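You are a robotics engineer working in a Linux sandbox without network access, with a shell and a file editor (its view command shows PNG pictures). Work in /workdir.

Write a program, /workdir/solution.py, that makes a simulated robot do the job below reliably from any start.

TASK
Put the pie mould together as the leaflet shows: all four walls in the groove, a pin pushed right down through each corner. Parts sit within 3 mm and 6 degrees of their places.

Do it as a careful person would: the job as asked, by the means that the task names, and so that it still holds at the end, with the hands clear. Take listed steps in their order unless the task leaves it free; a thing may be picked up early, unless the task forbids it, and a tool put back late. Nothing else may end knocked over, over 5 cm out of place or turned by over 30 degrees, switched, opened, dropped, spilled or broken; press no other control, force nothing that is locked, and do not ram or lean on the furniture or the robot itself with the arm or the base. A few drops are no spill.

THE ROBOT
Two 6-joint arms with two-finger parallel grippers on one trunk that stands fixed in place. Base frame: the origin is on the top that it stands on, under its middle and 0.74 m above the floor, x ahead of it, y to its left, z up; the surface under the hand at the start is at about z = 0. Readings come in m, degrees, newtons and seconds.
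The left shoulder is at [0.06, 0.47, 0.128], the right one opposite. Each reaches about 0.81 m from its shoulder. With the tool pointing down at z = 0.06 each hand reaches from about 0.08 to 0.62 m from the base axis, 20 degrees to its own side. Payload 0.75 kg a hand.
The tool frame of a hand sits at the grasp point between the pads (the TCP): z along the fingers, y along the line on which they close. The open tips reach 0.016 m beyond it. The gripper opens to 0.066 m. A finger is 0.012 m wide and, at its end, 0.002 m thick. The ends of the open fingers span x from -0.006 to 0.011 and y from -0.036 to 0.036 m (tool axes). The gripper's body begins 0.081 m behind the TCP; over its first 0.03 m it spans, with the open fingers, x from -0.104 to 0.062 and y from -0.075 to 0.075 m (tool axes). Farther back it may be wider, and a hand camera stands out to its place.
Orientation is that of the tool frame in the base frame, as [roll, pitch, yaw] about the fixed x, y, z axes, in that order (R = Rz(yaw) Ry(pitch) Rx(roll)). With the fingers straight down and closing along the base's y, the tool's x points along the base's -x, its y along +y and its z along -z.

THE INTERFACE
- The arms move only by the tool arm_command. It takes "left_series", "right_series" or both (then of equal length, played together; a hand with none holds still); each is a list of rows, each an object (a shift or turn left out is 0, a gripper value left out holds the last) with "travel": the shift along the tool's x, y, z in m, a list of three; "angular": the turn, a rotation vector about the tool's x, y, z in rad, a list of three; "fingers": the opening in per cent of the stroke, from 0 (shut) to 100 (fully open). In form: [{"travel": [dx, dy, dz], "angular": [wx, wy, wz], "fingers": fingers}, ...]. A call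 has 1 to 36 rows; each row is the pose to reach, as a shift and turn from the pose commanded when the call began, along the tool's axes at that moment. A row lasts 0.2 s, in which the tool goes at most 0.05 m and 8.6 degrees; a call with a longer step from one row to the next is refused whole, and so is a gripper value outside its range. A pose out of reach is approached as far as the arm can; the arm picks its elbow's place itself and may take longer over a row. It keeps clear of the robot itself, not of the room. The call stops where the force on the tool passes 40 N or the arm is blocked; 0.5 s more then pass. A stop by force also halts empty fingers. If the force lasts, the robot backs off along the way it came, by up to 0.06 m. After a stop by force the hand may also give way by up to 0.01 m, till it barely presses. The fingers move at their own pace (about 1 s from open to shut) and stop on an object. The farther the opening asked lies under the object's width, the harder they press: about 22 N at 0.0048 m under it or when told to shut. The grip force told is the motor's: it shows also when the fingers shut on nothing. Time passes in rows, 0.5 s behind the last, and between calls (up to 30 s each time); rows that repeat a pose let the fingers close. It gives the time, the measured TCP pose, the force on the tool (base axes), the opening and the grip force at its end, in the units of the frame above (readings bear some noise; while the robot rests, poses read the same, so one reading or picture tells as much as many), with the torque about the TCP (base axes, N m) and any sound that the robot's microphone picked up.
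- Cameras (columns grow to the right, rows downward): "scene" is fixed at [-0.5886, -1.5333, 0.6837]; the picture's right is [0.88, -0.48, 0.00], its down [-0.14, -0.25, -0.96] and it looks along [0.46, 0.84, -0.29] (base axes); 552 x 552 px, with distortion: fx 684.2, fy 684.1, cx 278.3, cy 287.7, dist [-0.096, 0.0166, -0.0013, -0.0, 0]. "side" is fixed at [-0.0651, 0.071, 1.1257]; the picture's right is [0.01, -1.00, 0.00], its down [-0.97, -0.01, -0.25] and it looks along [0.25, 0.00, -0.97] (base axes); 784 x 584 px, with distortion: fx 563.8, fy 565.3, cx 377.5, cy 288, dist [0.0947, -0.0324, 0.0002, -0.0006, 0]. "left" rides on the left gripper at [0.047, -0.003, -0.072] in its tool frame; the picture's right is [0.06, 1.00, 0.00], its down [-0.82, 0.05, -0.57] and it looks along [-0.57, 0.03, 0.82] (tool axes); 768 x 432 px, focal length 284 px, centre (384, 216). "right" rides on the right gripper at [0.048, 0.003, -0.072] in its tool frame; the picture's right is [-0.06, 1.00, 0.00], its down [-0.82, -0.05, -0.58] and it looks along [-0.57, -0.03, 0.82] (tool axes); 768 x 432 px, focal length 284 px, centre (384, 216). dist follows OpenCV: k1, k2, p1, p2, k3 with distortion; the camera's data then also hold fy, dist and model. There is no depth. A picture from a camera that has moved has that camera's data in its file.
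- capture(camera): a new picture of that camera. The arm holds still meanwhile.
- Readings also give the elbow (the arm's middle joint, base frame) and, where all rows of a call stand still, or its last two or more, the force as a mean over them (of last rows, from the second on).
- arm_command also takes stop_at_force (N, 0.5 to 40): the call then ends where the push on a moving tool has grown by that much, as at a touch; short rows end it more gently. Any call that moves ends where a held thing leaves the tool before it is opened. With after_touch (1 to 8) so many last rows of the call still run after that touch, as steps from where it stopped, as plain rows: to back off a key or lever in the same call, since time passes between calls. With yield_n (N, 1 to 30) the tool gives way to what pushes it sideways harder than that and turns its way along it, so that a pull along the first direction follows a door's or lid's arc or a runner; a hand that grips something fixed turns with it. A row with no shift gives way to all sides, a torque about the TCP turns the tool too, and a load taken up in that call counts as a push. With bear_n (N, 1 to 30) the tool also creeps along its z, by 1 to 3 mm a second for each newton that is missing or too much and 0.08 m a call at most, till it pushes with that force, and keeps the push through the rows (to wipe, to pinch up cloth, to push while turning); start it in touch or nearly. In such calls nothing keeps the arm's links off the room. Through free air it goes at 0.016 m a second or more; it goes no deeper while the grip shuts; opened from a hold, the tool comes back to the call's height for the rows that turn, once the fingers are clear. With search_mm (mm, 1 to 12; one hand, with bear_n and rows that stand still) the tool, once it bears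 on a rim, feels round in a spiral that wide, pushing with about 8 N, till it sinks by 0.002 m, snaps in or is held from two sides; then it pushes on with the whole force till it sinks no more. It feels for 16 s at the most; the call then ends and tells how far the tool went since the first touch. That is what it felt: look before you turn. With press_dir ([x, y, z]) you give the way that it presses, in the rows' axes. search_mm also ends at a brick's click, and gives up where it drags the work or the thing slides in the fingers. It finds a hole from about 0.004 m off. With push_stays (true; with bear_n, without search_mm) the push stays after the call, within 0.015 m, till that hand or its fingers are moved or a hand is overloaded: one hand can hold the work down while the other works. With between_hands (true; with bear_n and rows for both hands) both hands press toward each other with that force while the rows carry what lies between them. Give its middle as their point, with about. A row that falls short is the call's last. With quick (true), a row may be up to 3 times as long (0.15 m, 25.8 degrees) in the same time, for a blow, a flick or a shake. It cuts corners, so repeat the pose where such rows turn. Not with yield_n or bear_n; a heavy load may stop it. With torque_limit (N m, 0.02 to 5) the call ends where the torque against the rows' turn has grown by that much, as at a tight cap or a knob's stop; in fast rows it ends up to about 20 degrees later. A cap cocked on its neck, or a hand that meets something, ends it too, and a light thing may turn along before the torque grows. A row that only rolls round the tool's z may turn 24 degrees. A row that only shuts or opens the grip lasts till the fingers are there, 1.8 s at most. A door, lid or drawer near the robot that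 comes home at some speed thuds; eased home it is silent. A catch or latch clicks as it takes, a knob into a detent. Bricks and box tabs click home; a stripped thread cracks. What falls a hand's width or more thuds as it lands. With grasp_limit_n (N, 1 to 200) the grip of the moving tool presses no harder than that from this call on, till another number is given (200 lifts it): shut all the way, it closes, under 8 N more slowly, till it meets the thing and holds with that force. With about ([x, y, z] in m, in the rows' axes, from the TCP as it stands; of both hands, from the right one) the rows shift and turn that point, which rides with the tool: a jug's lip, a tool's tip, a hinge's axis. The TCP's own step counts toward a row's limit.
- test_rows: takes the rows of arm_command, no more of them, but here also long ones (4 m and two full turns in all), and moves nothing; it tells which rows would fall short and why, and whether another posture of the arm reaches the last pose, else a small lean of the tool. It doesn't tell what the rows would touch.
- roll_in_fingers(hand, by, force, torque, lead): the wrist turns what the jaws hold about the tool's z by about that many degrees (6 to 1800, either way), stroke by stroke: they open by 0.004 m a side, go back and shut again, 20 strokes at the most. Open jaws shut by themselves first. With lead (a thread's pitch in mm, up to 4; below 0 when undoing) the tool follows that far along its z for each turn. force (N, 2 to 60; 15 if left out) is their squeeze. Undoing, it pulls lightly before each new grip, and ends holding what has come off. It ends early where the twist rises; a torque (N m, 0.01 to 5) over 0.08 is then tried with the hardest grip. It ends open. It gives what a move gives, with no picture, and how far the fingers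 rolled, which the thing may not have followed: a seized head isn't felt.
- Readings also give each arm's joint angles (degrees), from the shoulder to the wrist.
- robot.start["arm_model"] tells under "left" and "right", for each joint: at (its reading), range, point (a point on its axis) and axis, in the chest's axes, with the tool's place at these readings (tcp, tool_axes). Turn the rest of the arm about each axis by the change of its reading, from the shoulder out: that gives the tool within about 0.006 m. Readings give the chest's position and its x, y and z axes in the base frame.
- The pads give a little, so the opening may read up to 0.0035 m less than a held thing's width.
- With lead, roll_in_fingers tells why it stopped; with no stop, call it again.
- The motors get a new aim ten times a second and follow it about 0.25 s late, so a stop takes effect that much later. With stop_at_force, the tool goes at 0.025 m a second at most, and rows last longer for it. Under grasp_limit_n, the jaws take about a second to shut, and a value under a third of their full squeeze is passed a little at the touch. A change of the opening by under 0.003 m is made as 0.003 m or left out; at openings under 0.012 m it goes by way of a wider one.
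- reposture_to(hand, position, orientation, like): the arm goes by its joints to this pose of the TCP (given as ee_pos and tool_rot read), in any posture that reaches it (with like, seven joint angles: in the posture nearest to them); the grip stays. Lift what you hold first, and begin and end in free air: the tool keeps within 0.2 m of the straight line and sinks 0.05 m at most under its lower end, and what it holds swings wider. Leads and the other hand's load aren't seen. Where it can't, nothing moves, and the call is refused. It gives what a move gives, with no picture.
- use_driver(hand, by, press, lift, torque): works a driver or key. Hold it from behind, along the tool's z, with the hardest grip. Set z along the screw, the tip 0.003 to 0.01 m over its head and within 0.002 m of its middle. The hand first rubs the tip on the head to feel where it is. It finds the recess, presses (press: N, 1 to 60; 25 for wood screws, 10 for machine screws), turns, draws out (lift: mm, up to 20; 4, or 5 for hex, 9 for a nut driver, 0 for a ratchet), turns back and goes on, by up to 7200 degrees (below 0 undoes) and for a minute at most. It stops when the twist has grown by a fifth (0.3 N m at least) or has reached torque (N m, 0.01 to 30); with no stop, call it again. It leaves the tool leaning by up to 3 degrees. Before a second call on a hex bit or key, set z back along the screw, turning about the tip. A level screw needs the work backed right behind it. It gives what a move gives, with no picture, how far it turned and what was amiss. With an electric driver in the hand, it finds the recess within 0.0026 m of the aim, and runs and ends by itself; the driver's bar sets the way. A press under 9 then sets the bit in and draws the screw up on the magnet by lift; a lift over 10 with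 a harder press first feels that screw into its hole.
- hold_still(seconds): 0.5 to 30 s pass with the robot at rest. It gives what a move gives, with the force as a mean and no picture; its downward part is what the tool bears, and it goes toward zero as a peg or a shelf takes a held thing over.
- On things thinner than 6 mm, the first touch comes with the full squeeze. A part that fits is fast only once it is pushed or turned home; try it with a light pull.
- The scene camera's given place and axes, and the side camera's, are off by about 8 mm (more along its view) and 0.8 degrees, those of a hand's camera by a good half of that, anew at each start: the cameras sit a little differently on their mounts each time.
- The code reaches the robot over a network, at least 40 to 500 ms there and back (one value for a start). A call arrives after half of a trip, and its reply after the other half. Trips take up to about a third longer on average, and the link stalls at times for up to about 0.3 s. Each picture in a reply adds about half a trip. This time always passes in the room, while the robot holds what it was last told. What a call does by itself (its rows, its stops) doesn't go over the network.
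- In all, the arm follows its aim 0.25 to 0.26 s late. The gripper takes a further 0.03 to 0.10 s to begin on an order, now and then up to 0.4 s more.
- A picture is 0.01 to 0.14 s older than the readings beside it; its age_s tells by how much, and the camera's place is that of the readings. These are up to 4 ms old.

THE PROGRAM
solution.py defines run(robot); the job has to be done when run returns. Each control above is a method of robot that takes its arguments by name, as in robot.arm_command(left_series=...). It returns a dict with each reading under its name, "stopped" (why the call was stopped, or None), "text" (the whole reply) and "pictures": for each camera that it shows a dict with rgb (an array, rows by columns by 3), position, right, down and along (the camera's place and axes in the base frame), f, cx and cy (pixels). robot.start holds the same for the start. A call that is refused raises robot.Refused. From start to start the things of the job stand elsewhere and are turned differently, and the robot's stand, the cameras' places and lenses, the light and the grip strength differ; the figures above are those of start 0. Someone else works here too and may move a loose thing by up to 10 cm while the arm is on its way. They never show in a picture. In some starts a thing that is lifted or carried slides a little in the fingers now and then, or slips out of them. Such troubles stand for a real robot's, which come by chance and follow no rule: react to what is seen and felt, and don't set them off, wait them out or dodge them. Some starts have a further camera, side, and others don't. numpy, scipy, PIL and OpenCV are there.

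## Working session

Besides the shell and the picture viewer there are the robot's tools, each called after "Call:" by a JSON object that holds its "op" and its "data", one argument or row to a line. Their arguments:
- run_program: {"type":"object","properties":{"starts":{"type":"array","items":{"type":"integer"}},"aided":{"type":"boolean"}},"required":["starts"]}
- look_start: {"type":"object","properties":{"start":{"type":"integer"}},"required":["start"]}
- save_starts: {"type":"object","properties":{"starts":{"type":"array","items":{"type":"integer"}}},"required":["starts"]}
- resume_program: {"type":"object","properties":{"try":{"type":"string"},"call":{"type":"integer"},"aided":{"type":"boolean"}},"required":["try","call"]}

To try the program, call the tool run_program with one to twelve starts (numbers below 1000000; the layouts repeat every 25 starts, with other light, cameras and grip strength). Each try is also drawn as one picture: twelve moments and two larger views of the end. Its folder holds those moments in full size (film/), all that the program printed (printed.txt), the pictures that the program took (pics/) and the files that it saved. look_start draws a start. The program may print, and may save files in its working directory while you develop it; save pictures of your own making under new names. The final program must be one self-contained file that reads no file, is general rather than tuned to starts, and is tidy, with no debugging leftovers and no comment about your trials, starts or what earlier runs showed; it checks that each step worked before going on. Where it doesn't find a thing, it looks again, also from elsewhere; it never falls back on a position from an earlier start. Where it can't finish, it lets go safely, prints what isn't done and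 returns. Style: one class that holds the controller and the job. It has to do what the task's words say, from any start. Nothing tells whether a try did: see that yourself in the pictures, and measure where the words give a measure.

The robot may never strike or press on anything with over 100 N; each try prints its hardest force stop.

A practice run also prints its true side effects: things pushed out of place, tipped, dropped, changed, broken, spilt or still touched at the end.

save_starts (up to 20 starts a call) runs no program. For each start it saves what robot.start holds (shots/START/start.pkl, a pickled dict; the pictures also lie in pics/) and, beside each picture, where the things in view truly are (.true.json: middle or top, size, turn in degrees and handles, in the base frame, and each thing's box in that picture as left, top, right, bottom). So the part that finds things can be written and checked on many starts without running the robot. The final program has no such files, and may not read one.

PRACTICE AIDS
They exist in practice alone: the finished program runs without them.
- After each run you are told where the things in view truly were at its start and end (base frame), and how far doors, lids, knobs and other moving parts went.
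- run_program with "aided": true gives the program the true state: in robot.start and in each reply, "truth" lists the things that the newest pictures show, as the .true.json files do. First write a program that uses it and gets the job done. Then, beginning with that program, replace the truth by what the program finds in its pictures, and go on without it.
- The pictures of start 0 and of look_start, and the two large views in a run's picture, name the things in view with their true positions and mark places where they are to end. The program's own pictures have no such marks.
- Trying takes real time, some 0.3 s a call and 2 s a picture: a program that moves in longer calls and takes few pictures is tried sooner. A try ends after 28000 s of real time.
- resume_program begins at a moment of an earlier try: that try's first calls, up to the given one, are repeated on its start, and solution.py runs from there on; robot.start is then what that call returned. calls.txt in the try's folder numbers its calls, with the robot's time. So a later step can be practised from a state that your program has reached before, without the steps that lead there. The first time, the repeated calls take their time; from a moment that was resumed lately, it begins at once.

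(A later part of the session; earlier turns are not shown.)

Call:
{"op": "run_program", "data": {
  "starts": [136,144,147,148,149,150,151,152,153,154,155,156],
  "aided": true
}}

```text
start 136: the program ran to its end; ended at 971 s after 550 calls; force stops 0; side effects: none; picture: runs/052_start136/film.png
truly, at the start (base frame, m): mould base middle [0.154, 0.055, 0.007], turned -74.0 degrees; short mould wall middle [0.246, -0.178, 0.052], turned -100.0 degrees; long mould wall middle [0.201, 0.399, 0.052], turned -114.0 degrees; short mould wall middle [0.305, -0.188, 0.052], turned -100.0 degrees; long mould wall middle [0.256, 0.374, 0.052], turned -114.0 degrees; corner pin middle [0.091, -0.152, 0.058], turned -113.0 degrees; corner pin middle [0.071, -0.192, 0.058], turned -113.0 degrees; corner pin middle [0.053, -0.234, 0.058], turned -113.0 degrees; corner pin middle [0.034, -0.278, 0.058], turned -113.0 degrees; narrow rack middle [0.275, -0.183, 0.015], turned -100.0 degrees; leaflet middle [0.459, 0.169, 0.133], turned -92.0 degrees; wide rack middle [0.228, 0.386, 0.015], turned -114.0 degrees; pin block middle [0.063, -0.215, 0.018], turned -113.0 degrees
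truly, at the end (base frame, m): mould base middle [0.146, -0.031, 0.007], turned -66.0 degrees; short mould wall middle [0.109, 0.053, 0.044], turned -156.0 degrees; long mould wall middle [0.112, -0.046, 0.044], turned -65.0 degrees; short mould wall middle [0.185, -0.115, 0.044], turned -156.0 degrees; long mould wall middle [0.18, -0.016, 0.044], turned -66.0 degrees; corner pin middle [0.151, -0.129, 0.058], turned -66.0 degrees; corner pin middle [0.142, 0.068, 0.058], turned -64.0 degrees; corner pin middle [0.218, -0.1, 0.058], turned -67.0 degrees; corner pin middle [0.074, 0.037, 0.058], turned -64.0 degrees; wide rack middle [0.227, 0.387, 0.015], turned -114.0 degrees; leaflet middle [0.459, 0.169, 0.133], turned -92.0 degrees; narrow rack middle [0.274, -0.183, 0.015], turned -99.0 degrees; pin block middle [0.064, -0.218, 0.018], turned -112.0 degrees
The mould is together.

start 144: the program ran to its end; ended at 922 s after 548 calls; force stops 0; side effects: none; picture: runs/052_start144/film.png
truly, at the start (base frame, m): mould base middle [0.171, 0.08, 0.007], turned 63.0 degrees; short mould wall middle [0.045, 0.304, 0.052], turned 105.0 degrees; long mould wall middle [0.195, -0.233, 0.052], turned 62.0 degrees; short mould wall middle [-0.013, 0.288, 0.052], turned 105.0 degrees; long mould wall middle [0.142, -0.205, 0.052], turned 62.0 degrees; corner pin middle [0.202, 0.25, 0.058], turned 66.0 degrees; corner pin middle [0.223, 0.29, 0.058], turned 66.0 degrees; corner pin middle [0.242, 0.331, 0.058], turned 66.0 degrees; corner pin middle [0.262, 0.375, 0.058], turned 66.0 degrees; pin block middle [0.232, 0.313, 0.018], turned 66.0 degrees; wide rack middle [0.168, -0.219, 0.015], turned 62.0 degrees
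truly, at the end (base frame, m): mould base middle [0.17, 0.081, 0.007], turned 63.0 degrees; short mould wall middle [0.13, -0.002, 0.044], turned 154.0 degrees; long mould wall middle [0.204, 0.065, 0.044], turned 63.0 degrees; short mould wall middle [0.212, 0.163, 0.044], turned 154.0 degrees; long mould wall middle [0.137, 0.098, 0.044], turned 64.0 degrees; corner pin middle [0.178, 0.18, 0.058], turned 64.0 degrees; corner pin middle [0.162, -0.017, 0.058], turned 64.0 degrees; corner pin middle [0.245, 0.146, 0.058], turned 63.0 degrees; corner pin middle [0.097, 0.015, 0.058], turned 63.0 degrees; pin block middle [0.23, 0.317, 0.018], turned 67.0 degrees; wide rack middle [0.168, -0.219, 0.015], turned 62.0 degrees; narrow rack middle [0.019, 0.297, 0.015], turned 106.0 degrees
Setback: pin 3 is not home in its corner.
The mould is together.

start 147: the program ran to its end; ended at 707 s after 339 calls; force stops 0; side effects: none; picture: runs/052_start147/film.png
truly, at the start (base frame, m): mould base middle [0.19, 0.116, 0.007], turned -4.0 degrees; short mould wall middle [0.189, -0.179, 0.052], turned -98.0 degrees; long mould wall middle [0.186, 0.377, 0.052], turned -109.0 degrees; short mould wall middle [0.249, -0.188, 0.052], turned -98.0 degrees; long mould wall middle [0.243, 0.357, 0.052], turned -109.0 degrees; corner pin middle [0.1, -0.13, 0.058], turned -118.0 degrees; corner pin middle [0.077, -0.169, 0.058], turned -118.0 degrees; corner pin middle [0.055, -0.208, 0.058], turned -118.0 degrees; corner pin middle [0.033, -0.25, 0.058], turned -118.0 degrees; wide rack middle [0.214, 0.367, 0.015], turned -109.0 degrees; narrow rack middle [0.219, -0.184, 0.015], turned -98.0 degrees
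truly, at the end (base frame, m): mould base middle [0.187, -0.025, 0.007], turned -24.0 degrees; short mould wall middle [0.101, 0.015, 0.044], turned -114.0 degrees; long mould wall middle [0.171, -0.058, 0.044], turned -24.0 degrees; short mould wall middle [0.275, -0.063, 0.044], turned -114.0 degrees; long mould wall middle [0.327, 0.369, 0.005], turned -109.0 degrees; corner pin middle [0.1, -0.13, 0.058], turned -118.0 degrees; corner pin middle [0.077, -0.169, 0.058], turned -118.0 degrees; corner pin middle [0.055, -0.208, 0.058], turned -118.0 degrees; corner pin middle [0.033, -0.25, 0.058], turned -118.0 degrees; wide rack middle [0.215, 0.367, 0.015], turned -109.0 degrees; narrow rack middle [0.22, -0.184, 0.015], turned -98.0 degrees
Setback: the base has been moved.
Setback: long wall 2 has slipped out of the fingers.
Setback: long wall 2 is not to be seen in the wide rack.
Setback: long wall 2 is not to be seen in the base.
Setback: long wall 2 is not to be seen in the wide rack.
Setback: the fingers missed long wall 2.
Setback: long wall 2 is not to be seen in the wide rack.
Setback: long wall 2 is not to be seen in the base.
Setback: long wall 2 is not to be seen in the wide rack.
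Setback: long wall 2 is not to be seen in the base.
Setback: long wall 2 is not to be seen in the wide rack.
Setback: long wall 2 is not to be seen in the base.
Setback: long wall 2 is not to be seen in the wide rack.
Setback: long wall 2 is not to be seen in the base.
Setback: long wall 2 is not to be seen in the wide rack.
Setback: long wall 2 is not to be seen in the base.
Setback: long wall 2 is not to be seen in the wide rack.
Setback: the fingers missed long wall 2.
Setback: long wall 2 is not to be seen in the wide rack.
Setback: long wall 2 is not to be seen in the base.
Setback: long wall 2 is not to be seen in the wide rack.
Setback: long wall 2 is not to be seen in the base.
Not put in: long wall, pin, pin, pin, pin.

start 148: the program ran to its end; ended at 830 s after 437 calls; force stops 0; side effects: none; picture: runs/052_start148/film.png
truly, at the start (base frame, m): mould base middle [0.179, 0.019, 0.007], turned 91.0 degrees; short mould wall middle [0.175, -0.151, 0.052], turned -94.0 degrees; long mould wall middle [0.155, 0.311, 0.052], turned -107.0 degrees; short mould wall middle [0.235, -0.155, 0.052], turned -94.0 degrees; long mould wall middle [0.213, 0.294, 0.052], turned -107.0 degrees; corner pin middle [0.091, -0.154, 0.058], turned -112.0 degrees; corner pin middle [0.072, -0.195, 0.058], turned -112.0 degrees; corner pin middle [0.055, -0.237, 0.058], turned -112.0 degrees; corner pin middle [0.037, -0.281, 0.058], turned -112.0 degrees; leaflet middle [0.451, 0.011, 0.133], turned -71.0 degrees; narrow rack middle [0.205, -0.153, 0.015], turned -94.0 degrees; wide rack middle [0.184, 0.303, 0.015], turned -107.0 degrees; pin block middle [0.064, -0.218, 0.018], turned -112.0 degrees
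truly, at the end (base frame, m): mould base middle [0.133, 0.02, 0.007], turned 110.0 degrees; short mould wall middle [0.101, 0.107, 0.044], turned -160.0 degrees; long mould wall middle [0.098, 0.007, 0.044], turned -70.0 degrees; short mould wall middle [0.165, -0.067, 0.044], turned -160.0 degrees; long mould wall middle [0.167, 0.032, 0.044], turned -70.0 degrees; corner pin middle [0.13, -0.079, 0.058], turned -70.0 degrees; corner pin middle [0.136, 0.119, 0.058], turned -71.0 degrees; corner pin middle [0.199, -0.054, 0.058], turned -71.0 degrees; corner pin middle [0.066, 0.093, 0.058], turned 110.0 degrees; wide rack middle [0.184, 0.303, 0.015], turned -107.0 degrees; pin block middle [0.069, -0.226, 0.018], turned -113.0 degrees; narrow rack middle [0.207, -0.153, 0.015], turned -94.0 degrees
The mould is together.

start 149: the program ran to its end; ended at 898 s after 428 calls; force stops 0; side effects: none; picture: runs/052_start149/film.png
truly, at the start (base frame, m): mould base middle [0.214, 0.006, 0.007], turned -103.0 degrees; short mould wall middle [0.156, -0.266, 0.052], turned -97.0 degrees; long mould wall middle [-0.004, 0.203, 0.052], turned -73.0 degrees; short mould wall middle [0.216, -0.273, 0.052], turned -97.0 degrees; long mould wall middle [0.053, 0.221, 0.052], turned -73.0 degrees; corner pin middle [0.015, -0.113, 0.058], turned -67.0 degrees; corner pin middle [0.03, -0.156, 0.058], turned -67.0 degrees; corner pin middle [0.048, -0.197, 0.058], turned -67.0 degrees; corner pin middle [0.066, -0.241, 0.058], turned -67.0 degrees; leaflet middle [0.404, -0.013, 0.133], turned -91.0 degrees; narrow rack middle [0.186, -0.27, 0.015], turned -97.0 degrees; pin block middle [0.041, -0.177, 0.018], turned -67.0 degrees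; wide rack middle [0.025, 0.212, 0.015], turned -73.0 degrees
truly, at the end (base frame, m): mould base middle [0.163, -0.059, 0.007], turned -93.0 degrees; short mould wall middle [0.169, 0.034, 0.044], turned 177.0 degrees; long mould wall middle [0.127, -0.056, 0.044], turned -93.0 degrees; short mould wall middle [0.159, -0.15, 0.044], turned 177.0 degrees; long mould wall middle [0.201, -0.06, 0.044], turned -93.0 degrees; corner pin middle [0.123, -0.147, 0.058], turned -93.0 degrees; corner pin middle [0.206, 0.033, 0.058], turned -93.0 degrees; corner pin middle [0.196, -0.151, 0.058], turned -87.0 degrees; corner pin middle [0.133, 0.036, 0.058], turned -93.0 degrees; narrow rack middle [0.185, -0.27, 0.015], turned -97.0 degrees
The mould is together.

start 150: the program ran to its end; ended at 1129 s after 552 calls; force stops 0; side effects: none; picture: runs/052_start150/film.png
truly, at the start (base frame, m): mould base middle [0.159, 0.019, 0.007], turned 88.0 degrees; short mould wall middle [0.26, -0.29, 0.052], turned -61.0 degrees; long mould wall middle [0.132, 0.275, 0.052], turned -81.0 degrees; short mould wall middle [0.312, -0.261, 0.052], turned -61.0 degrees; long mould wall middle [0.191, 0.285, 0.052], turned -81.0 degrees; corner pin middle [0.042, -0.1, 0.058], turned -95.0 degrees; corner pin middle [0.035, -0.145, 0.058], turned -95.0 degrees; corner pin middle [0.031, -0.19, 0.058], turned -95.0 degrees; corner pin middle [0.027, -0.237, 0.058], turned -95.0 degrees; narrow rack middle [0.286, -0.276, 0.015], turned -61.0 degrees; wide rack middle [0.161, 0.28, 0.015], turned -81.0 degrees; leaflet middle [0.491, -0.119, 0.133], turned -94.0 degrees
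truly, at the end (base frame, m): mould base middle [0.162, -0.049, 0.007], turned 89.0 degrees; short mould wall middle [0.164, 0.043, 0.044], turned 178.0 degrees; long mould wall middle [0.125, -0.047, 0.044], turned -91.0 degrees; short mould wall middle [0.161, -0.141, 0.044], turned 179.0 degrees; long mould wall middle [0.199, -0.051, 0.044], turned -91.0 degrees; corner pin middle [0.124, -0.139, 0.058], turned -91.0 degrees; corner pin middle [0.2, 0.042, 0.058], turned -91.0 degrees; corner pin middle [0.197, -0.142, 0.058], turned -91.0 degrees; corner pin middle [0.127, 0.045, 0.058], turned -90.0 degrees; narrow rack middle [0.288, -0.275, 0.015], turned -62.0 degrees; wide rack middle [0.16, 0.28, 0.015], turned -81.0 degrees
Setback: short wall 1 does not go down into the groove.
The mould is together.

start 151: the program ran to its end; ended at 926 s after 520 calls; force stops 0; side effects: none; picture: runs/052_start151/film.png
truly, at the start (base frame, m): mould base middle [0.175, 0.012, 0.007], turned 36.0 degrees; short mould wall middle [0.285, -0.249, 0.052], turned -93.0 degrees; long mould wall middle [0.221, 0.307, 0.052], turned -127.0 degrees; short mould wall middle [0.345, -0.252, 0.052], turned -93.0 degrees; long mould wall middle [0.27, 0.271, 0.052], turned -127.0 degrees; corner pin middle [0.1, -0.183, 0.058], turned -106.0 degrees; corner pin middle [0.085, -0.225, 0.058], turned -106.0 degrees; corner pin middle [0.072, -0.268, 0.058], turned -106.0 degrees; corner pin middle [0.058, -0.314, 0.058], turned -106.0 degrees; leaflet middle [0.502, 0.038, 0.133], turned -95.0 degrees; narrow rack middle [0.315, -0.25, 0.015], turned -93.0 degrees; wide rack middle [0.246, 0.289, 0.015], turned -127.0 degrees; pin block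 middle [0.079, -0.248, 0.018], turned -106.0 degrees
truly, at the end (base frame, m): mould base middle [0.16, -0.031, 0.007], turned 45.0 degrees; short mould wall middle [0.225, 0.033, 0.044], turned -45.0 degrees; long mould wall middle [0.134, -0.005, 0.044], turned -135.0 degrees; short mould wall middle [0.095, -0.095, 0.044], turned -45.0 degrees; long mould wall middle [0.186, -0.057, 0.044], turned -135.0 degrees; corner pin middle [0.07, -0.069, 0.058], turned -136.0 degrees; corner pin middle [0.252, 0.008, 0.058], turned -135.0 degrees; corner pin middle [0.121, -0.122, 0.058], turned -136.0 degrees; corner pin middle [0.199, 0.059, 0.058], turned -135.0 degrees; wide rack middle [0.244, 0.29, 0.015], turned -126.0 degrees; narrow rack middle [0.314, -0.251, 0.015], turned -93.0 degrees; pin block middle [0.078, -0.255, 0.018], turned -106.0 degrees
The mould is together.

start 152: the program ran to its end; ended at 1059 s after 453 calls; force stops 0; side effects: none; picture: runs/052_start152/film.png
truly, at the start (base frame, m): mould base middle [0.244, -0.044, 0.007], turned 47.0 degrees; short mould wall middle [0.206, -0.215, 0.052], turned -91.0 degrees; long mould wall middle [0.195, 0.281, 0.052], turned -74.0 degrees; short mould wall middle [0.266, -0.216, 0.052], turned -91.0 degrees; long mould wall middle [0.253, 0.297, 0.052], turned -74.0 degrees; corner pin middle [0.011, -0.099, 0.058], turned -80.0 degrees; corner pin middle [0.016, -0.144, 0.058], turned -80.0 degrees; corner pin middle [0.024, -0.188, 0.058], turned -80.0 degrees; corner pin middle [0.032, -0.235, 0.058], turned -80.0 degrees; leaflet middle [0.504, -0.111, 0.133], turned -92.0 degrees; narrow rack middle [0.236, -0.215, 0.015], turned -91.0 degrees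; wide rack middle [0.224, 0.289, 0.015], turned -74.0 degrees; pin block middle [0.021, -0.167, 0.018], turned -80.0 degrees
truly, at the end (base frame, m): mould base middle [0.176, -0.032, 0.007], turned 47.0 degrees; short mould wall middle [0.24, 0.035, 0.044], turned -43.0 degrees; long mould wall middle [0.149, -0.007, 0.044], turned -133.0 degrees; short mould wall middle [0.114, -0.1, 0.044], turned -42.0 degrees; long mould wall middle [0.203, -0.057, 0.044], turned -133.0 degrees; corner pin middle [0.087, -0.074, 0.058], turned -133.0 degrees; corner pin middle [0.267, 0.01, 0.058], turned -134.0 degrees; corner pin middle [0.141, -0.124, 0.058], turned -134.0 degrees; corner pin middle [0.212, 0.061, 0.058], turned -133.0 degrees; wide rack middle [0.226, 0.29, 0.015], turned -74.0 degrees; narrow rack middle [0.237, -0.215, 0.015], turned -90.0 degrees
The mould is together.

start 153: the program ran to its end; ended at 949 s after 530 calls; force stops 0; side effects: none; picture: runs/052_start153/film.png
truly, at the start (base frame, m): mould base middle [0.195, 0.041, 0.007], turned -21.0 degrees; short mould wall middle [0.148, 0.237, 0.052], turned 73.0 degrees; long mould wall middle [0.067, -0.19, 0.052], turned 103.0 degrees; short mould wall middle [0.091, 0.255, 0.052], turned 73.0 degrees; long mould wall middle [0.009, -0.203, 0.052], turned 103.0 degrees; corner pin middle [0.263, 0.25, 0.058], turned 79.0 degrees; corner pin middle [0.274, 0.294, 0.058], turned 79.0 degrees; corner pin middle [0.283, 0.338, 0.058], turned 79.0 degrees; corner pin middle [0.292, 0.385, 0.058], turned 79.0 degrees; pin block middle [0.277, 0.318, 0.018], turned 79.0 degrees; narrow rack middle [0.119, 0.246, 0.015], turned 73.0 degrees; wide rack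 middle [0.038, -0.196, 0.015], turned 103.0 degrees
truly, at the end (base frame, m): mould base middle [0.159, 0.058, 0.007], turned -58.0 degrees; short mould wall middle [0.208, -0.02, 0.044], turned 31.0 degrees; long mould wall middle [0.191, 0.077, 0.044], turned 122.0 degrees; short mould wall middle [0.111, 0.136, 0.044], turned 32.0 degrees; long mould wall middle [0.127, 0.039, 0.044], turned 122.0 degrees; corner pin middle [0.079, 0.116, 0.058], turned 123.0 degrees; corner pin middle [0.239, -0.001, 0.058], turned 123.0 degrees; corner pin middle [0.143, 0.155, 0.058], turned 122.0 degrees; corner pin middle [0.176, -0.04, 0.058], turned 123.0 degrees; pin block middle [0.277, 0.319, 0.018], turned 79.0 degrees; narrow rack middle [0.12, 0.246, 0.015], turned 72.0 degrees
Setback: long wall 1 has slipped out of the fingers.
The mould is together.

start 154: the program ran to its end; ended at 872 s after 460 calls; force stops 0; side effects: none; picture: runs/052_start154/film.png
truly, at the start (base frame, m): mould base middle [0.224, 0.051, 0.007], turned -63.0 degrees; short mould wall middle [0.089, 0.261, 0.052], turned 70.0 degrees; long mould wall middle [0.151, -0.222, 0.052], turned 90.0 degrees; short mould wall middle [0.032, 0.282, 0.052], turned 70.0 degrees; long mould wall middle [0.091, -0.221, 0.052], turned 90.0 degrees; corner pin middle [0.226, 0.257, 0.058], turned 75.0 degrees; corner pin middle [0.241, 0.299, 0.058], turned 75.0 degrees; corner pin middle [0.253, 0.343, 0.058], turned 75.0 degrees; corner pin middle [0.266, 0.389, 0.058], turned 75.0 degrees; pin block middle [0.246, 0.323, 0.018], turned 75.0 degrees; wide rack middle [0.121, -0.221, 0.015], turned 90.0 degrees; narrow rack middle [0.061, 0.271, 0.015],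 turned 70.0 degrees
truly, at the end (base frame, m): mould base middle [0.172, 0.065, 0.007], turned -62.0 degrees; short mould wall middle [0.214, -0.017, 0.044], turned 27.0 degrees; long mould wall middle [0.204, 0.082, 0.044], turned 118.0 degrees; short mould wall middle [0.129, 0.147, 0.044], turned 28.0 degrees; long mould wall middle [0.139, 0.048, 0.044], turned 118.0 degrees; corner pin middle [0.097, 0.129, 0.058], turned 118.0 degrees; corner pin middle [0.247, 0.0, 0.058], turned 118.0 degrees; corner pin middle [0.162, 0.163, 0.058], turned 118.0 degrees; corner pin middle [0.181, -0.033, 0.058], turned 119.0 degrees; pin block middle [0.245, 0.324, 0.018], turned 75.0 degrees; wide rack middle [0.121, -0.222, 0.015], turned 90.0 degrees; narrow rack middle [0.06, 0.271, 0.015], turned 70.0 degrees
The mould is together.

start 155: the program ran to its end; ended at 806 s after 447 calls; force stops 0; side effects: none; picture: runs/052_start155/film.png
truly, at the start (base frame, m): mould base middle [0.191, -0.005, 0.007], turned 34.0 degrees; short mould wall middle [0.007, 0.223, 0.052], turned 77.0 degrees; long mould wall middle [0.25, -0.264, 0.052], turned 100.0 degrees; short mould wall middle [-0.051, 0.237, 0.052], turned 77.0 degrees; long mould wall middle [0.191, -0.274, 0.052], turned 100.0 degrees; corner pin middle [0.32, 0.203, 0.058], turned 105.0 degrees; corner pin middle [0.311, 0.248, 0.058], turned 105.0 degrees; corner pin middle [0.3, 0.291, 0.058], turned 105.0 degrees; corner pin middle [0.288, 0.337, 0.058], turned 105.0 degrees; pin block middle [0.304, 0.27, 0.018], turned 105.0 degrees; wide rack middle [0.221, -0.269, 0.015], turned 100.0 degrees; narrow rack middle [-0.022, 0.23, 0.015], turned 77.0 degrees
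truly, at the end (base frame, m): mould base middle [0.195, 0.044, 0.007], turned 54.0 degrees; short mould wall middle [0.141, -0.03, 0.044], turned 144.0 degrees; long mould wall middle [0.226, 0.023, 0.044], turned 54.0 degrees; short mould wall middle [0.249, 0.119, 0.044], turned 145.0 degrees; long mould wall middle [0.165, 0.066, 0.044], turned 54.0 degrees; corner pin middle [0.219, 0.141, 0.058], turned 55.0 degrees; corner pin middle [0.172, -0.051, 0.058], turned 56.0 degrees; corner pin middle [0.279, 0.098, 0.058], turned 55.0 degrees; corner pin middle [0.111, -0.009, 0.058], turned 55.0 degrees; pin block middle [0.304, 0.268, 0.018], turned 105.0 degrees; wide rack middle [0.219, -0.269, 0.015], turned 99.0 degrees
The mould is together.

start 156: the program ran to its end; ended at 823 s after 463 calls; force stops 0; side effects: none; picture: runs/052_start156/film.png
truly, at the start (base frame, m): mould base middle [0.22, -0.022, 0.007], turned -34.0 degrees; short mould wall middle [0.085, 0.186, 0.052], turned 111.0 degrees; long mould wall middle [0.119, -0.235, 0.052], turned 123.0 degrees; short mould wall middle [0.029, 0.164, 0.052], turned 111.0 degrees; long mould wall middle [0.069, -0.268, 0.052], turned 123.0 degrees; corner pin middle [0.223, 0.236, 0.058], turned 82.0 degrees; corner pin middle [0.232, 0.28, 0.058], turned 82.0 degrees; corner pin middle [0.238, 0.325, 0.058], turned 82.0 degrees; corner pin middle [0.244, 0.372, 0.058], turned 82.0 degrees; pin block middle [0.234, 0.304, 0.018], turned 82.0 degrees; wide rack middle [0.094, -0.251, 0.015], turned 123.0 degrees; narrow rack middle [0.057, 0.175, 0.015], turned 111.0 degrees
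truly, at the end (base frame, m): mould base middle [0.197, 0.064, 0.007], turned -93.0 degrees; short mould wall middle [0.193, -0.028, 0.044], turned 177.0 degrees; long mould wall middle [0.234, 0.063, 0.044], turned 87.0 degrees; short mould wall middle [0.202, 0.156, 0.044], turned 178.0 degrees; long mould wall middle [0.16, 0.066, 0.044], turned -93.0 degrees; corner pin middle [0.165, 0.158, 0.058], turned 88.0 degrees; corner pin middle [0.23, -0.029, 0.058], turned 88.0 degrees; corner pin middle [0.238, 0.154, 0.058], turned 88.0 degrees; corner pin middle [0.157, -0.027, 0.058], turned 87.0 degrees; pin block middle [0.232, 0.305, 0.018], turned 81.0 degrees; wide rack middle [0.092, -0.253, 0.015], turned 123.0 degrees
The mould is together.
```

```bash
cd /workdir && python tools/summ.py 052 | cut -c1-200; grep -B16 -m1 "SETBACK long wall 2 has slipped" runs/052_start147/log.txt | cut -c1-120; grep -B14 -m1 "SETBACK the fingers missed" runs/052_start147/log.txt | grep "o[0-9]" | cut -c1-120; grep "REL pin [1-4] \[ *-\?[01]\." runs/052_start149/log.txt | tail -7;  grep -B5 -m1 "SETBACK pin 3 is not" runs/052_start144/log.txt | cut -c1-120
```

```text
136 OK 1.8/2/1 slide 1 str 3 back 2 BAD 16 mis 11 halt 0 noent 2 leant 0 0.625
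144 OK 2.0/1/0 slide 0 str 2 back 2 BAD 12 mis 2 halt 0 noent 0 leant 0 0.648 [check_pin left pin 3 #477: pin 3 is not home in its corner #483]
147 FAIL n8 ['short[-95   2  44] yaw0 tilt4', 'short[96  1 44] yaw0 tilt6', 'long [-32 417   5] yaw85 tilt85'] 383.2/86/85 slide 2 str 0 back 0 BAD 30 mis 10 halt 0 noent 0 leant 0 0.603 [slide_base l
148 OK 1.1/1/0 slide 1 str 1 back 0 BAD 9 mis 1 halt 0 noent 0 leant 0 0.622
149 FAIL n8 ['corne[90 38 58] yaw6 tilt1'] 2.6/6/1 slide 1 str 1 back 0 BAD 6 mis 1 halt 0 noent 0 leant 0 0.63
150 OK 1.5/1/1 slide 1 str 5 back 0 BAD 6 mis 6 halt 0 noent 1 leant 0 0.65 [seat_wall right short wall 1 #40: short wall 1 does not go down into the groove #62]
151 OK 1.5/1/2 slide 1 str 5 back 0 BAD 8 mis 2 halt 1 noent 0 leant 0 0.666 fetch 273
152 OK 1.3/1/0 slide 1 str 3 back 0 BAD 9 mis 4 halt 0 noent 0 leant 0 0.623
153 OK 1.5/1/1 slide 1 str 5 back 0 BAD 1 mis 2 halt 0 noent 0 leant 0 0.62 [draw right long wall 1 wide rack #110: long wall 1 has slipped out of the fingers #114]
154 OK 1.6/1/0 slide 1 str 3 back 0 BAD 6 mis 2 halt 0 noent 1 leant 0 0.627
155 OK 1.6/2/0 slide 1 str 2 back 0 BAD 9 mis 1 halt 0 noent 0 leant 0 0.608
156 OK 2.1/1/0 slide 1 str 3 back 0 BAD 11 mis 2 halt 0 noent 0 leant 0 0.607
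  o44 l long wall 2 m 0.73 n 173 |x| 0.8 d [-0.1 -0.   0.2 -0.   0.1 -0. ] 
    f l 9 err [-0.9 -2.7 -0.  -0.7  0.4  0.2] [0.3 0.7 1.4] 0.0341 z 0.074 e 141 
  o45 l wide rack m 0.64 n 276 |x| 0.8 d [-0.4  0.2 -0.4  0.2  0.1 -0. ] 
  o45 l long wall 2 m 0.58 n 127 |x| 0.3 d [-0.  -0.  -0.1 -0.   0.  -0. ] 
    f l 3 err [-0.2 -1.1 -0.9 -0.  -0.1  0.4] [0.7 0.7 0.6] 0.0341 z 0.073 e 142 
    f l 3 err [-1.1  0.2 -1.  -0.   0.2  0.1] [0.7 0.8 1.5] 0.0341 z 0.071 e 142 
    f l 3 err [ 0.8  0.2 -0.2  0.1 -0.2  0.1] [0.1 0.1 0.4] 0.0341 z 0.071 e 142 
   trim [ 0.6  0.   0.1 -0.  -0.5  0.1]
   grip l (0, 6) 0.0022 [-0.3  0.9  2.4]
>> draw left long wall 2 wide rack #173
    f l 3 err [ 0.   0.7  0.1 -0.  -0.4 -0.2] [-2.6  1.1 -1.7] 0.0022 z 0.073 e 141 
    f l 7 err [ 1.4 -0.3 -0.3  0.1 -0.7 -0.2] [ 0.2  0.2 -2.3] 0.0022 z 0.093 e 139 
  o46 l wide rack m 0.71 n 118 |x| 0.7 d [-0.3 -1.7  0.1 -0.2  0.  -0. ] 
  o46 l long wall 2 m 0.62 n 109 |x| 0.9 d [ 2.2 -0.1 -0.4  0.1 -1.6  0.2] 
    f l 13 err [-0.7 -0.5 -1.1 -0.1 -0.4 -0. ] [-1.   0.2 -2.9] 0.0022 z 0.175 e 127 
>> seat_wall left long wall 2 #177
!! SETBACK long wall 2 has slipped out of the fingers #178
  o54 l long wall 2 m 0.30 n 173 |x| 0.9 d [ 3.3 -0.2 10.  -0.1  0.2 -0.1] 
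  o55 l base m 0.74 n 142 |x| 0.5 d [ 0.4 -0.2  0.2  0.  -0.1  0. ] 
  o55 l long wall 2 m 0.32 n 152 |x| 1.2 d [ -1.3   0.6 -10.4  -0.1  -0.3  -0. ] 
REL pin 1 [ 0.1 -0.4 -0.4  0.2 -0.  -2.8]
REL pin 2 [ 0.4  0.1  1.1 -0.4  0.2 -2.3]
REL pin 3 [-0.1 -0.   0.5 -0.2 -0.  -2.1]
REL pin 4 [ 0.4 -1.   1.2  0.4  0.2 -0.5]
REL pin 1 [ 0.1 -0.7 -0.3  0.8 -0.  -3.1]
REL pin 2 [ 0.4 -0.1  0.3  0.1  0.2  5.5]
REL pin 3 [ 0.  -0.3  0.5 -0.2  0.  -2.5]
  o154 l base m 0.68 n 157 |x| 0.3 d [ 0.1 -0.4  0.2 -0.1  0.   0.1] 
  o155 l base m 0.69 n 154 |x| 0.2 d [-0.1 -0.1  0.1 -0.1 -0.  -0. ] 
  o155 l pin 3 m 0.51 n 49 |x| 0.4 d [-0.1  0.  -0.7 -0.2  0.  -1. ] 
REL pin 3 [-0.1  0.  -0.7 -0.2 -0.  -1. ]
  o156 l mouth m 0.39 n 26 |x| 0.7 d [-2.2 -1.4  0.   0.  -0.  -0. ] BAD
!! SETBACK pin 3 is not home in its corner #483
```

```bash
cd /workdir && cp -r src src_052 && wc -l src/* && cat src/a_geom.py src/b_shapes.py
```

```text
   72 src/a_geom.py
  163 src/b_shapes.py
  246 src/c_vision.py
   95 src/d_arm.py
  262 src/e_core.py
   92 src/f_plan.py
  101 src/g_find.py
  505 src/h_job.py
 1536 total
"""Put the pie mould together: the short walls, then the long walls into the base's groove, then a pin through each corner.

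The arms' readings are off by more than the parts' play, so every move is aimed by the hand cameras: edge models of the things
are fitted to the pictures, and one Kalman estimate holds the poses of all things together with the errors of the arms.
Poses are 4 x 4 matrices in metres; a motion is six numbers, a shift and a rotation vector."""

import itertools
import math
from types import SimpleNamespace

import cv2
import numpy as np
from scipy.spatial.transform import Rotation

MM = 0.001
DEG = math.pi / 180
X, Y, Z = np.eye(3)
inv = np.linalg.inv
norm = np.linalg.norm


# ---------------------------------------------------------------- rigid motions

def turn(vector):
    return cv2.Rodrigues(np.asarray(vector, float))[0]


def turn_vector(rotation):
    return Rotation.from_matrix(rotation).as_rotvec()


def frame(position=(0, 0, 0), rotation=np.eye(3)):
    pose = np.eye(4)
    pose[:3, :3], pose[:3, 3] = rotation, position
    return pose


def level(x, y, z=0.0, yaw=0.0):
    return frame((x, y, z), turn(Z * yaw))


def motion(six):
    return frame(six[:3], turn(six[3:]))


def six_of(pose):
    return np.r_[pose[:3, 3], turn_vector(pose[:3, :3])]


HALF_TURN = level(0, 0, 0, math.pi)


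def nearer(pose):
    """A pose or its half turn about its own z, whichever is turned less."""
    return max((pose, pose @ HALF_TURN), key=np.trace)


def carry(pose, points):
    return np.asarray(points) @ pose[:3, :3].T + pose[:3, 3]


def yaw_of(pose):
    return math.atan2(pose[1, 0], pose[0, 0])


def wrap(angle, period=2 * math.pi):
    return (angle + period / 2) % period - period / 2


def spread(shift, angle):
    """Standard deviations of a motion, from millimetres and degrees."""
    return np.r_[np.broadcast_to(shift, 3) * MM, np.broadcast_to(angle, 3) * DEG]


# ---------------------------------------------------------------- the parts, in millimetres

CORNER_X, CORNER_Y = 92.0, 37.0
GROOVE_FLOOR, BASE_TOP = 4.0, 14.0
WALL_HEIGHT, KNUCKLE_JOINT, KNUCKLE_RADIUS, MOUTH_RADIUS = 80.0, 45.0, 5.5, 4.25
RACK_TOP, RACK_SLOT = 12.0, 30.0
BLOCK_TOP, BLOCK_FLOOR, BLOCK_HOLES = 36.0, 6.0, (-67.5, -22.5, 22.5, 67.5)
PIN_POINT, PIN_SHAFT, PIN_EYE, EYE_RADIUS = 5.5, 78.0, 92.0, 12.0

# What an edge looks like from its inner side: less red than the table, lighter, darker, yellower, or just different.
SOLID, LIGHT, DARK, BRASS, ANY = range(5)
CHANNELS = np.array([(-0.6, 1.3, 0, 0), (0, 0.5, 0.5, 0), (-0.5, -0.3, -0.2, 0), (0.3, 0.6, -1.2, 0.5)], np.float32)


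def edge(start, end, inward, kind, weight=1.0, step=3.0):
    """Samples of a straight edge, as rows of point, tangent, inward direction, kind and weight."""
    start, end = np.array(start, float), np.array(end, float)
    count = max(1, round(norm(end - start) / step))
    points = start + np.outer((np.arange(count) + 0.5) / count, end - start)
    rest = np.r_[(end - start) / norm(end - start), inward, kind, weight]
    return np.c_[points * MM, np.tile(rest, (count, 1))]


def circle(centre, radius, kind, weight=1.0, count=14):
    angle = np.arange(count) * 2 * math.pi / count
    out = np.c_[np.cos(angle), np.sin(angle), 0 * angle]
    return np.c_[(centre + radius * out) * MM, np.cross(Z, out), -out, np.tile((kind, weight), (count, 1))]


def oblong(half_x, half_y, z, kind, weight=1.0, gap=0.0, centre=(0, 0), step=3.0):
    """The four edges of a level rectangle, stopping short of the corners by gap."""
    mid = np.r_[centre, z]
    return np.vstack([edge(mid + s * a * u - (b - gap) * v, mid + s * a * u + (b - gap) * v, -s * u, kind, weight, step)
                      for a, b, u, v in ((half_x, half_y, X, Y), (half_y, half_x, Y, X)) for s in (1, -1)])


def shape(bounds, edges=(), boxes=(), blocks=(), rods=(), eye=False, lean=frame()):
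    """A box round it all; fixed edges; boxes that hide things; blocks, rods and a pin's eye, which show their outline."""
    boxes = np.array([*boxes, *blocks], float).reshape(-1, 2, 3) * MM
    return SimpleNamespace(edges=np.vstack([np.zeros((0, 11)), *edges]), blocks=blocks, rods=rods, eye=eye, boxes=boxes,
                           bounds=bounds and np.array(bounds) * MM, lean=lean)


def base_shape():
    x, y, z = CORNER_X, CORNER_Y, BASE_TOP
    edges = [oblong(106, 51, GROOVE_FLOOR, SOLID), oblong(x - 3.9, y - 3.9, z, ANY, 0.6, 6),
             oblong(x + 8.2, y + 8.2, z, ANY, 0.3, 14, step=4)]
    for sx in (1, -1):
        for sy in (1, -1):
            edges.append(circle((sx * x, sy * y, z), MOUTH_RADIUS, DARK))
    return shape(((-106, -51, 0), (106, 51, z)), edges, [((-x - 8, -y - 8, 0), (x + 8, y + 8, z - 0.3))])


def wall_shape(half, low, high):
    """A wall standing on the middle of its lower edge, with a knuckle from low to high at each end."""
    end, top = half - 6.5, WALL_HEIGHT
    edges, rods, boxes = [], [], [((-end, -1.3, 0.3), (end, 1.3, top - 0.3))]
    for s in (1, -1):
        edges += [edge((-end, s * 1.5, top), (end - 3, s * 1.5, top), -s * Y, ANY, step=6),
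                  edge((3 - end, s * 1.5, top), (end, s * 1.5, top), -s * Y, LIGHT, step=6),
                  circle((s * half, 0, high), KNUCKLE_RADIUS, ANY, 0.8),
                  circle((s * half, 0, high), MOUTH_RADIUS, DARK, 1.2)]
        if high < top:
            edges.append(edge((s * end, -1.5, top), (s * end, 1.5, top), -s * X, ANY, 4.0, 1.5))
        bare = (high + 3, top) if high < top else (11, low - 3)
        edges.append(edge((s * end, 0, bare[0]), (s * end, 0, bare[1]), -s * X, ANY, 0.15))
        rods.append((s * half, low, high, KNUCKLE_RADIUS, ANY, 0.3))
        boxes.append(((s * half - 4.2, -4.2, low), (s * half + 4.2, 4.2, high - 0.3)))
    edges.append(edge((2 - end, 0, 0), (end - 2, 0, 0), Z, ANY, 0.3))
    return shape(((-half - 5, -4, 0), (half + 5, 4, top)), edges, boxes, rods=rods)


def rack_shape(half, rail):
    rails = [((-rail, y + a, RACK_TOP), (rail, y + b, 28.5)) for y in (RACK_SLOT, -RACK_SLOT) for a, b in ((-9, -2), (2, 9))]
    return shape(((-half, -60, 0), (half, 60, 28.5)), boxes=rails, blocks=[((-half, -60, 0), (half, 60, RACK_TOP))])


def block_shape():
    holes = [oblong(3.2, 3.2, BLOCK_TOP, DARK, 1.5, 0.6, (x, 0), 2.5) for x in BLOCK_HOLES]
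    body = ((-90, -30, 0), (90, 30, BLOCK_TOP))
    return shape(body, holes, blocks=[body])


def pin_shape():
    """A pin standing on its point, its eye in the x-z plane."""
    boxes = [((-1.3, -1.3, 8), (1.3, 1.3, PIN_SHAFT)), ((-3.7, -3.7, PIN_SHAFT + 0.3), (3.7, 3.7, PIN_SHAFT + 2.5)),
             ((-11, -1.2, PIN_EYE - 4), (-9, 1.2, PIN_EYE + 4)), ((9, -1.2, PIN_EYE - 4), (11, 1.2, PIN_EYE + 4))]
    return shape(((-12, -4, 0), (12, 4, PIN_EYE + EYE_RADIUS)), [circle((0, 0, PIN_SHAFT + 1.5), 5.0, BRASS, 0.6, 12)], boxes,
                 rods=[(0, PIN_POINT, PIN_SHAFT, 1.75, BRASS, 1.0)], eye=True)


def mouth_shape():
    """The top of a knuckle; blur makes its thin bright rim look a little broader than it is."""
    return shape(None, [circle(0 * Z, KNUCKLE_RADIUS + 0.15, ANY, 0.7, 24), circle(0 * Z, MOUTH_RADIUS - 0.3, DARK, 1.2, 24)])


def leaflet_shape():
    """The leaning board of the leaflet, over the middle of its footprint."""
    lean, rim = frame((0, -0.008, 0.133), turn(X * 62 * DEG)), oblong(210, 148.5, 0, LIGHT, step=6)
    rim[:, :9] = np.c_[carry(lean, rim[:, :3]), rim[:, 3:6] @ lean[:3, :3].T, rim[:, 6:9] @ lean[:3, :3].T]
    return shape(((-210, -148.5, -4), (210, 148.5, 0)), [rim], lean=lean)


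def finger_shape():
    """The outline of the fully open fingers as the hand's own camera sees it, in the tool frame."""
    lines = (((7.4, 33.05, 14.7), (-0.6, 33.05, 14.8), Y, 2.5, 1.0), ((-2.9, 33.5, 10.2), (-19.7, 38.05, -37.5), Y, 1.0, 2.5),
             ((9.0, 36.0, 12.6), (16.35, 50.5, -22.7), -X, 1.0, 2.0))
    return shape(None, [edge(np.multiply(a, side), np.multiply(b, side), inward * side, DARK, weight, step)
                        for a, b, inward, weight, step in lines for side in ((1, 1, 1), (1, -1, 1))])


SHAPES = {'fingers': finger_shape(), 'base': base_shape(), 'narrow rack': rack_shape(43, 28.3), 'wide rack': rack_shape(95, 80),
          'pin block': block_shape(), 'short wall': wall_shape(CORNER_Y, 10.5, KNUCKLE_JOINT),
          'long wall': wall_shape(CORNER_X, KNUCKLE_JOINT + 0.5, WALL_HEIGHT), 'pin': pin_shape(),
          'leaflet': leaflet_shape(), 'mouth': mouth_shape()}


def cap(centre, way, eye, weight):
    """The half circle in which a brass rod that runs that way is seen to end."""
    side = np.cross(way, eye - centre)
    ahead = np.cross(eye - centre, side)
    angle = np.radians([-60, -30, 0, 30, 60])[:, None]
    out = np.cos(angle) * ahead / norm(ahead) + np.sin(angle) * side / norm(side)
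    tangent = np.cross(out, eye - centre) / norm(eye - centre)
    return np.c_[(centre + 2 * out) * MM, tangent, -out, np.tile((BRASS, weight), (5, 1))]


def outline(model, eye):
    """All edge samples of a shape for a camera at eye, given in the shape's frame."""
    rows, eye = [model.edges], eye / MM
    for corners in np.array(model.blocks, float).reshape(-1, 2, 3):
        facing = np.array([eye < corners[0], eye > corners[1]])
        for axis in range(3):
            a, b = (axis + 1) % 3, (axis + 2) % 3
            for i in (0, 1):
                for j in (0, 1):
                    if facing[i, a] != facing[j, b]:
                        ends = corners.copy()
                        ends[:, a], ends[:, b] = corners[i, a], corners[j, b]
                        rows.append(edge(*ends, corners.mean(0) - ends.mean(0), SOLID))
    for x, low, high, radius, kind, weight in model.rods:
        toward = (eye - x * X) * (1, 1, 0)
        side = np.cross(Z, toward) / max(norm(toward), 1e-6)
        for s in (1, -1):
            foot = x * X + s * radius * side
            rows.append(edge(foot + low * Z, foot + high * Z, -s * side, kind, weight))
    if model.eye:
        angle = np.radians(np.arange(-55, 236, 12))
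        out = np.c_[np.cos(angle), 0 * angle, np.sin(angle)]
        core, tangent = PIN_EYE * Z + (EYE_RADIUS - 2) * out, np.cross(Y, out)
        side = np.cross(tangent, eye - core)
        side /= norm(side, axis=1)[:, None]
        for s in (1, -1):
            rows.append(np.c_[(core + 2 * s * side) * MM, tangent, -s * side, np.tile((BRASS, 0.7), (len(core), 1))])
        rows.append(cap(PIN_POINT * Z, -Z, eye, 3.0))
        span = eye[[0, 2]] - (0, PIN_EYE)
        if abs(eye[1]) < 0.2 * norm(span):
            angle = math.atan2(span[1], span[0]) + math.copysign(math.acos(min(1, (EYE_RADIUS - 2) / norm(span))), span[0])
            out = np.array([math.cos(angle), 0, math.sin(angle)])
            rows.append(cap(PIN_EYE * Z + (EYE_RADIUS - 2) * out, out, eye, 3.0))
    return np.vstack(rows)
```

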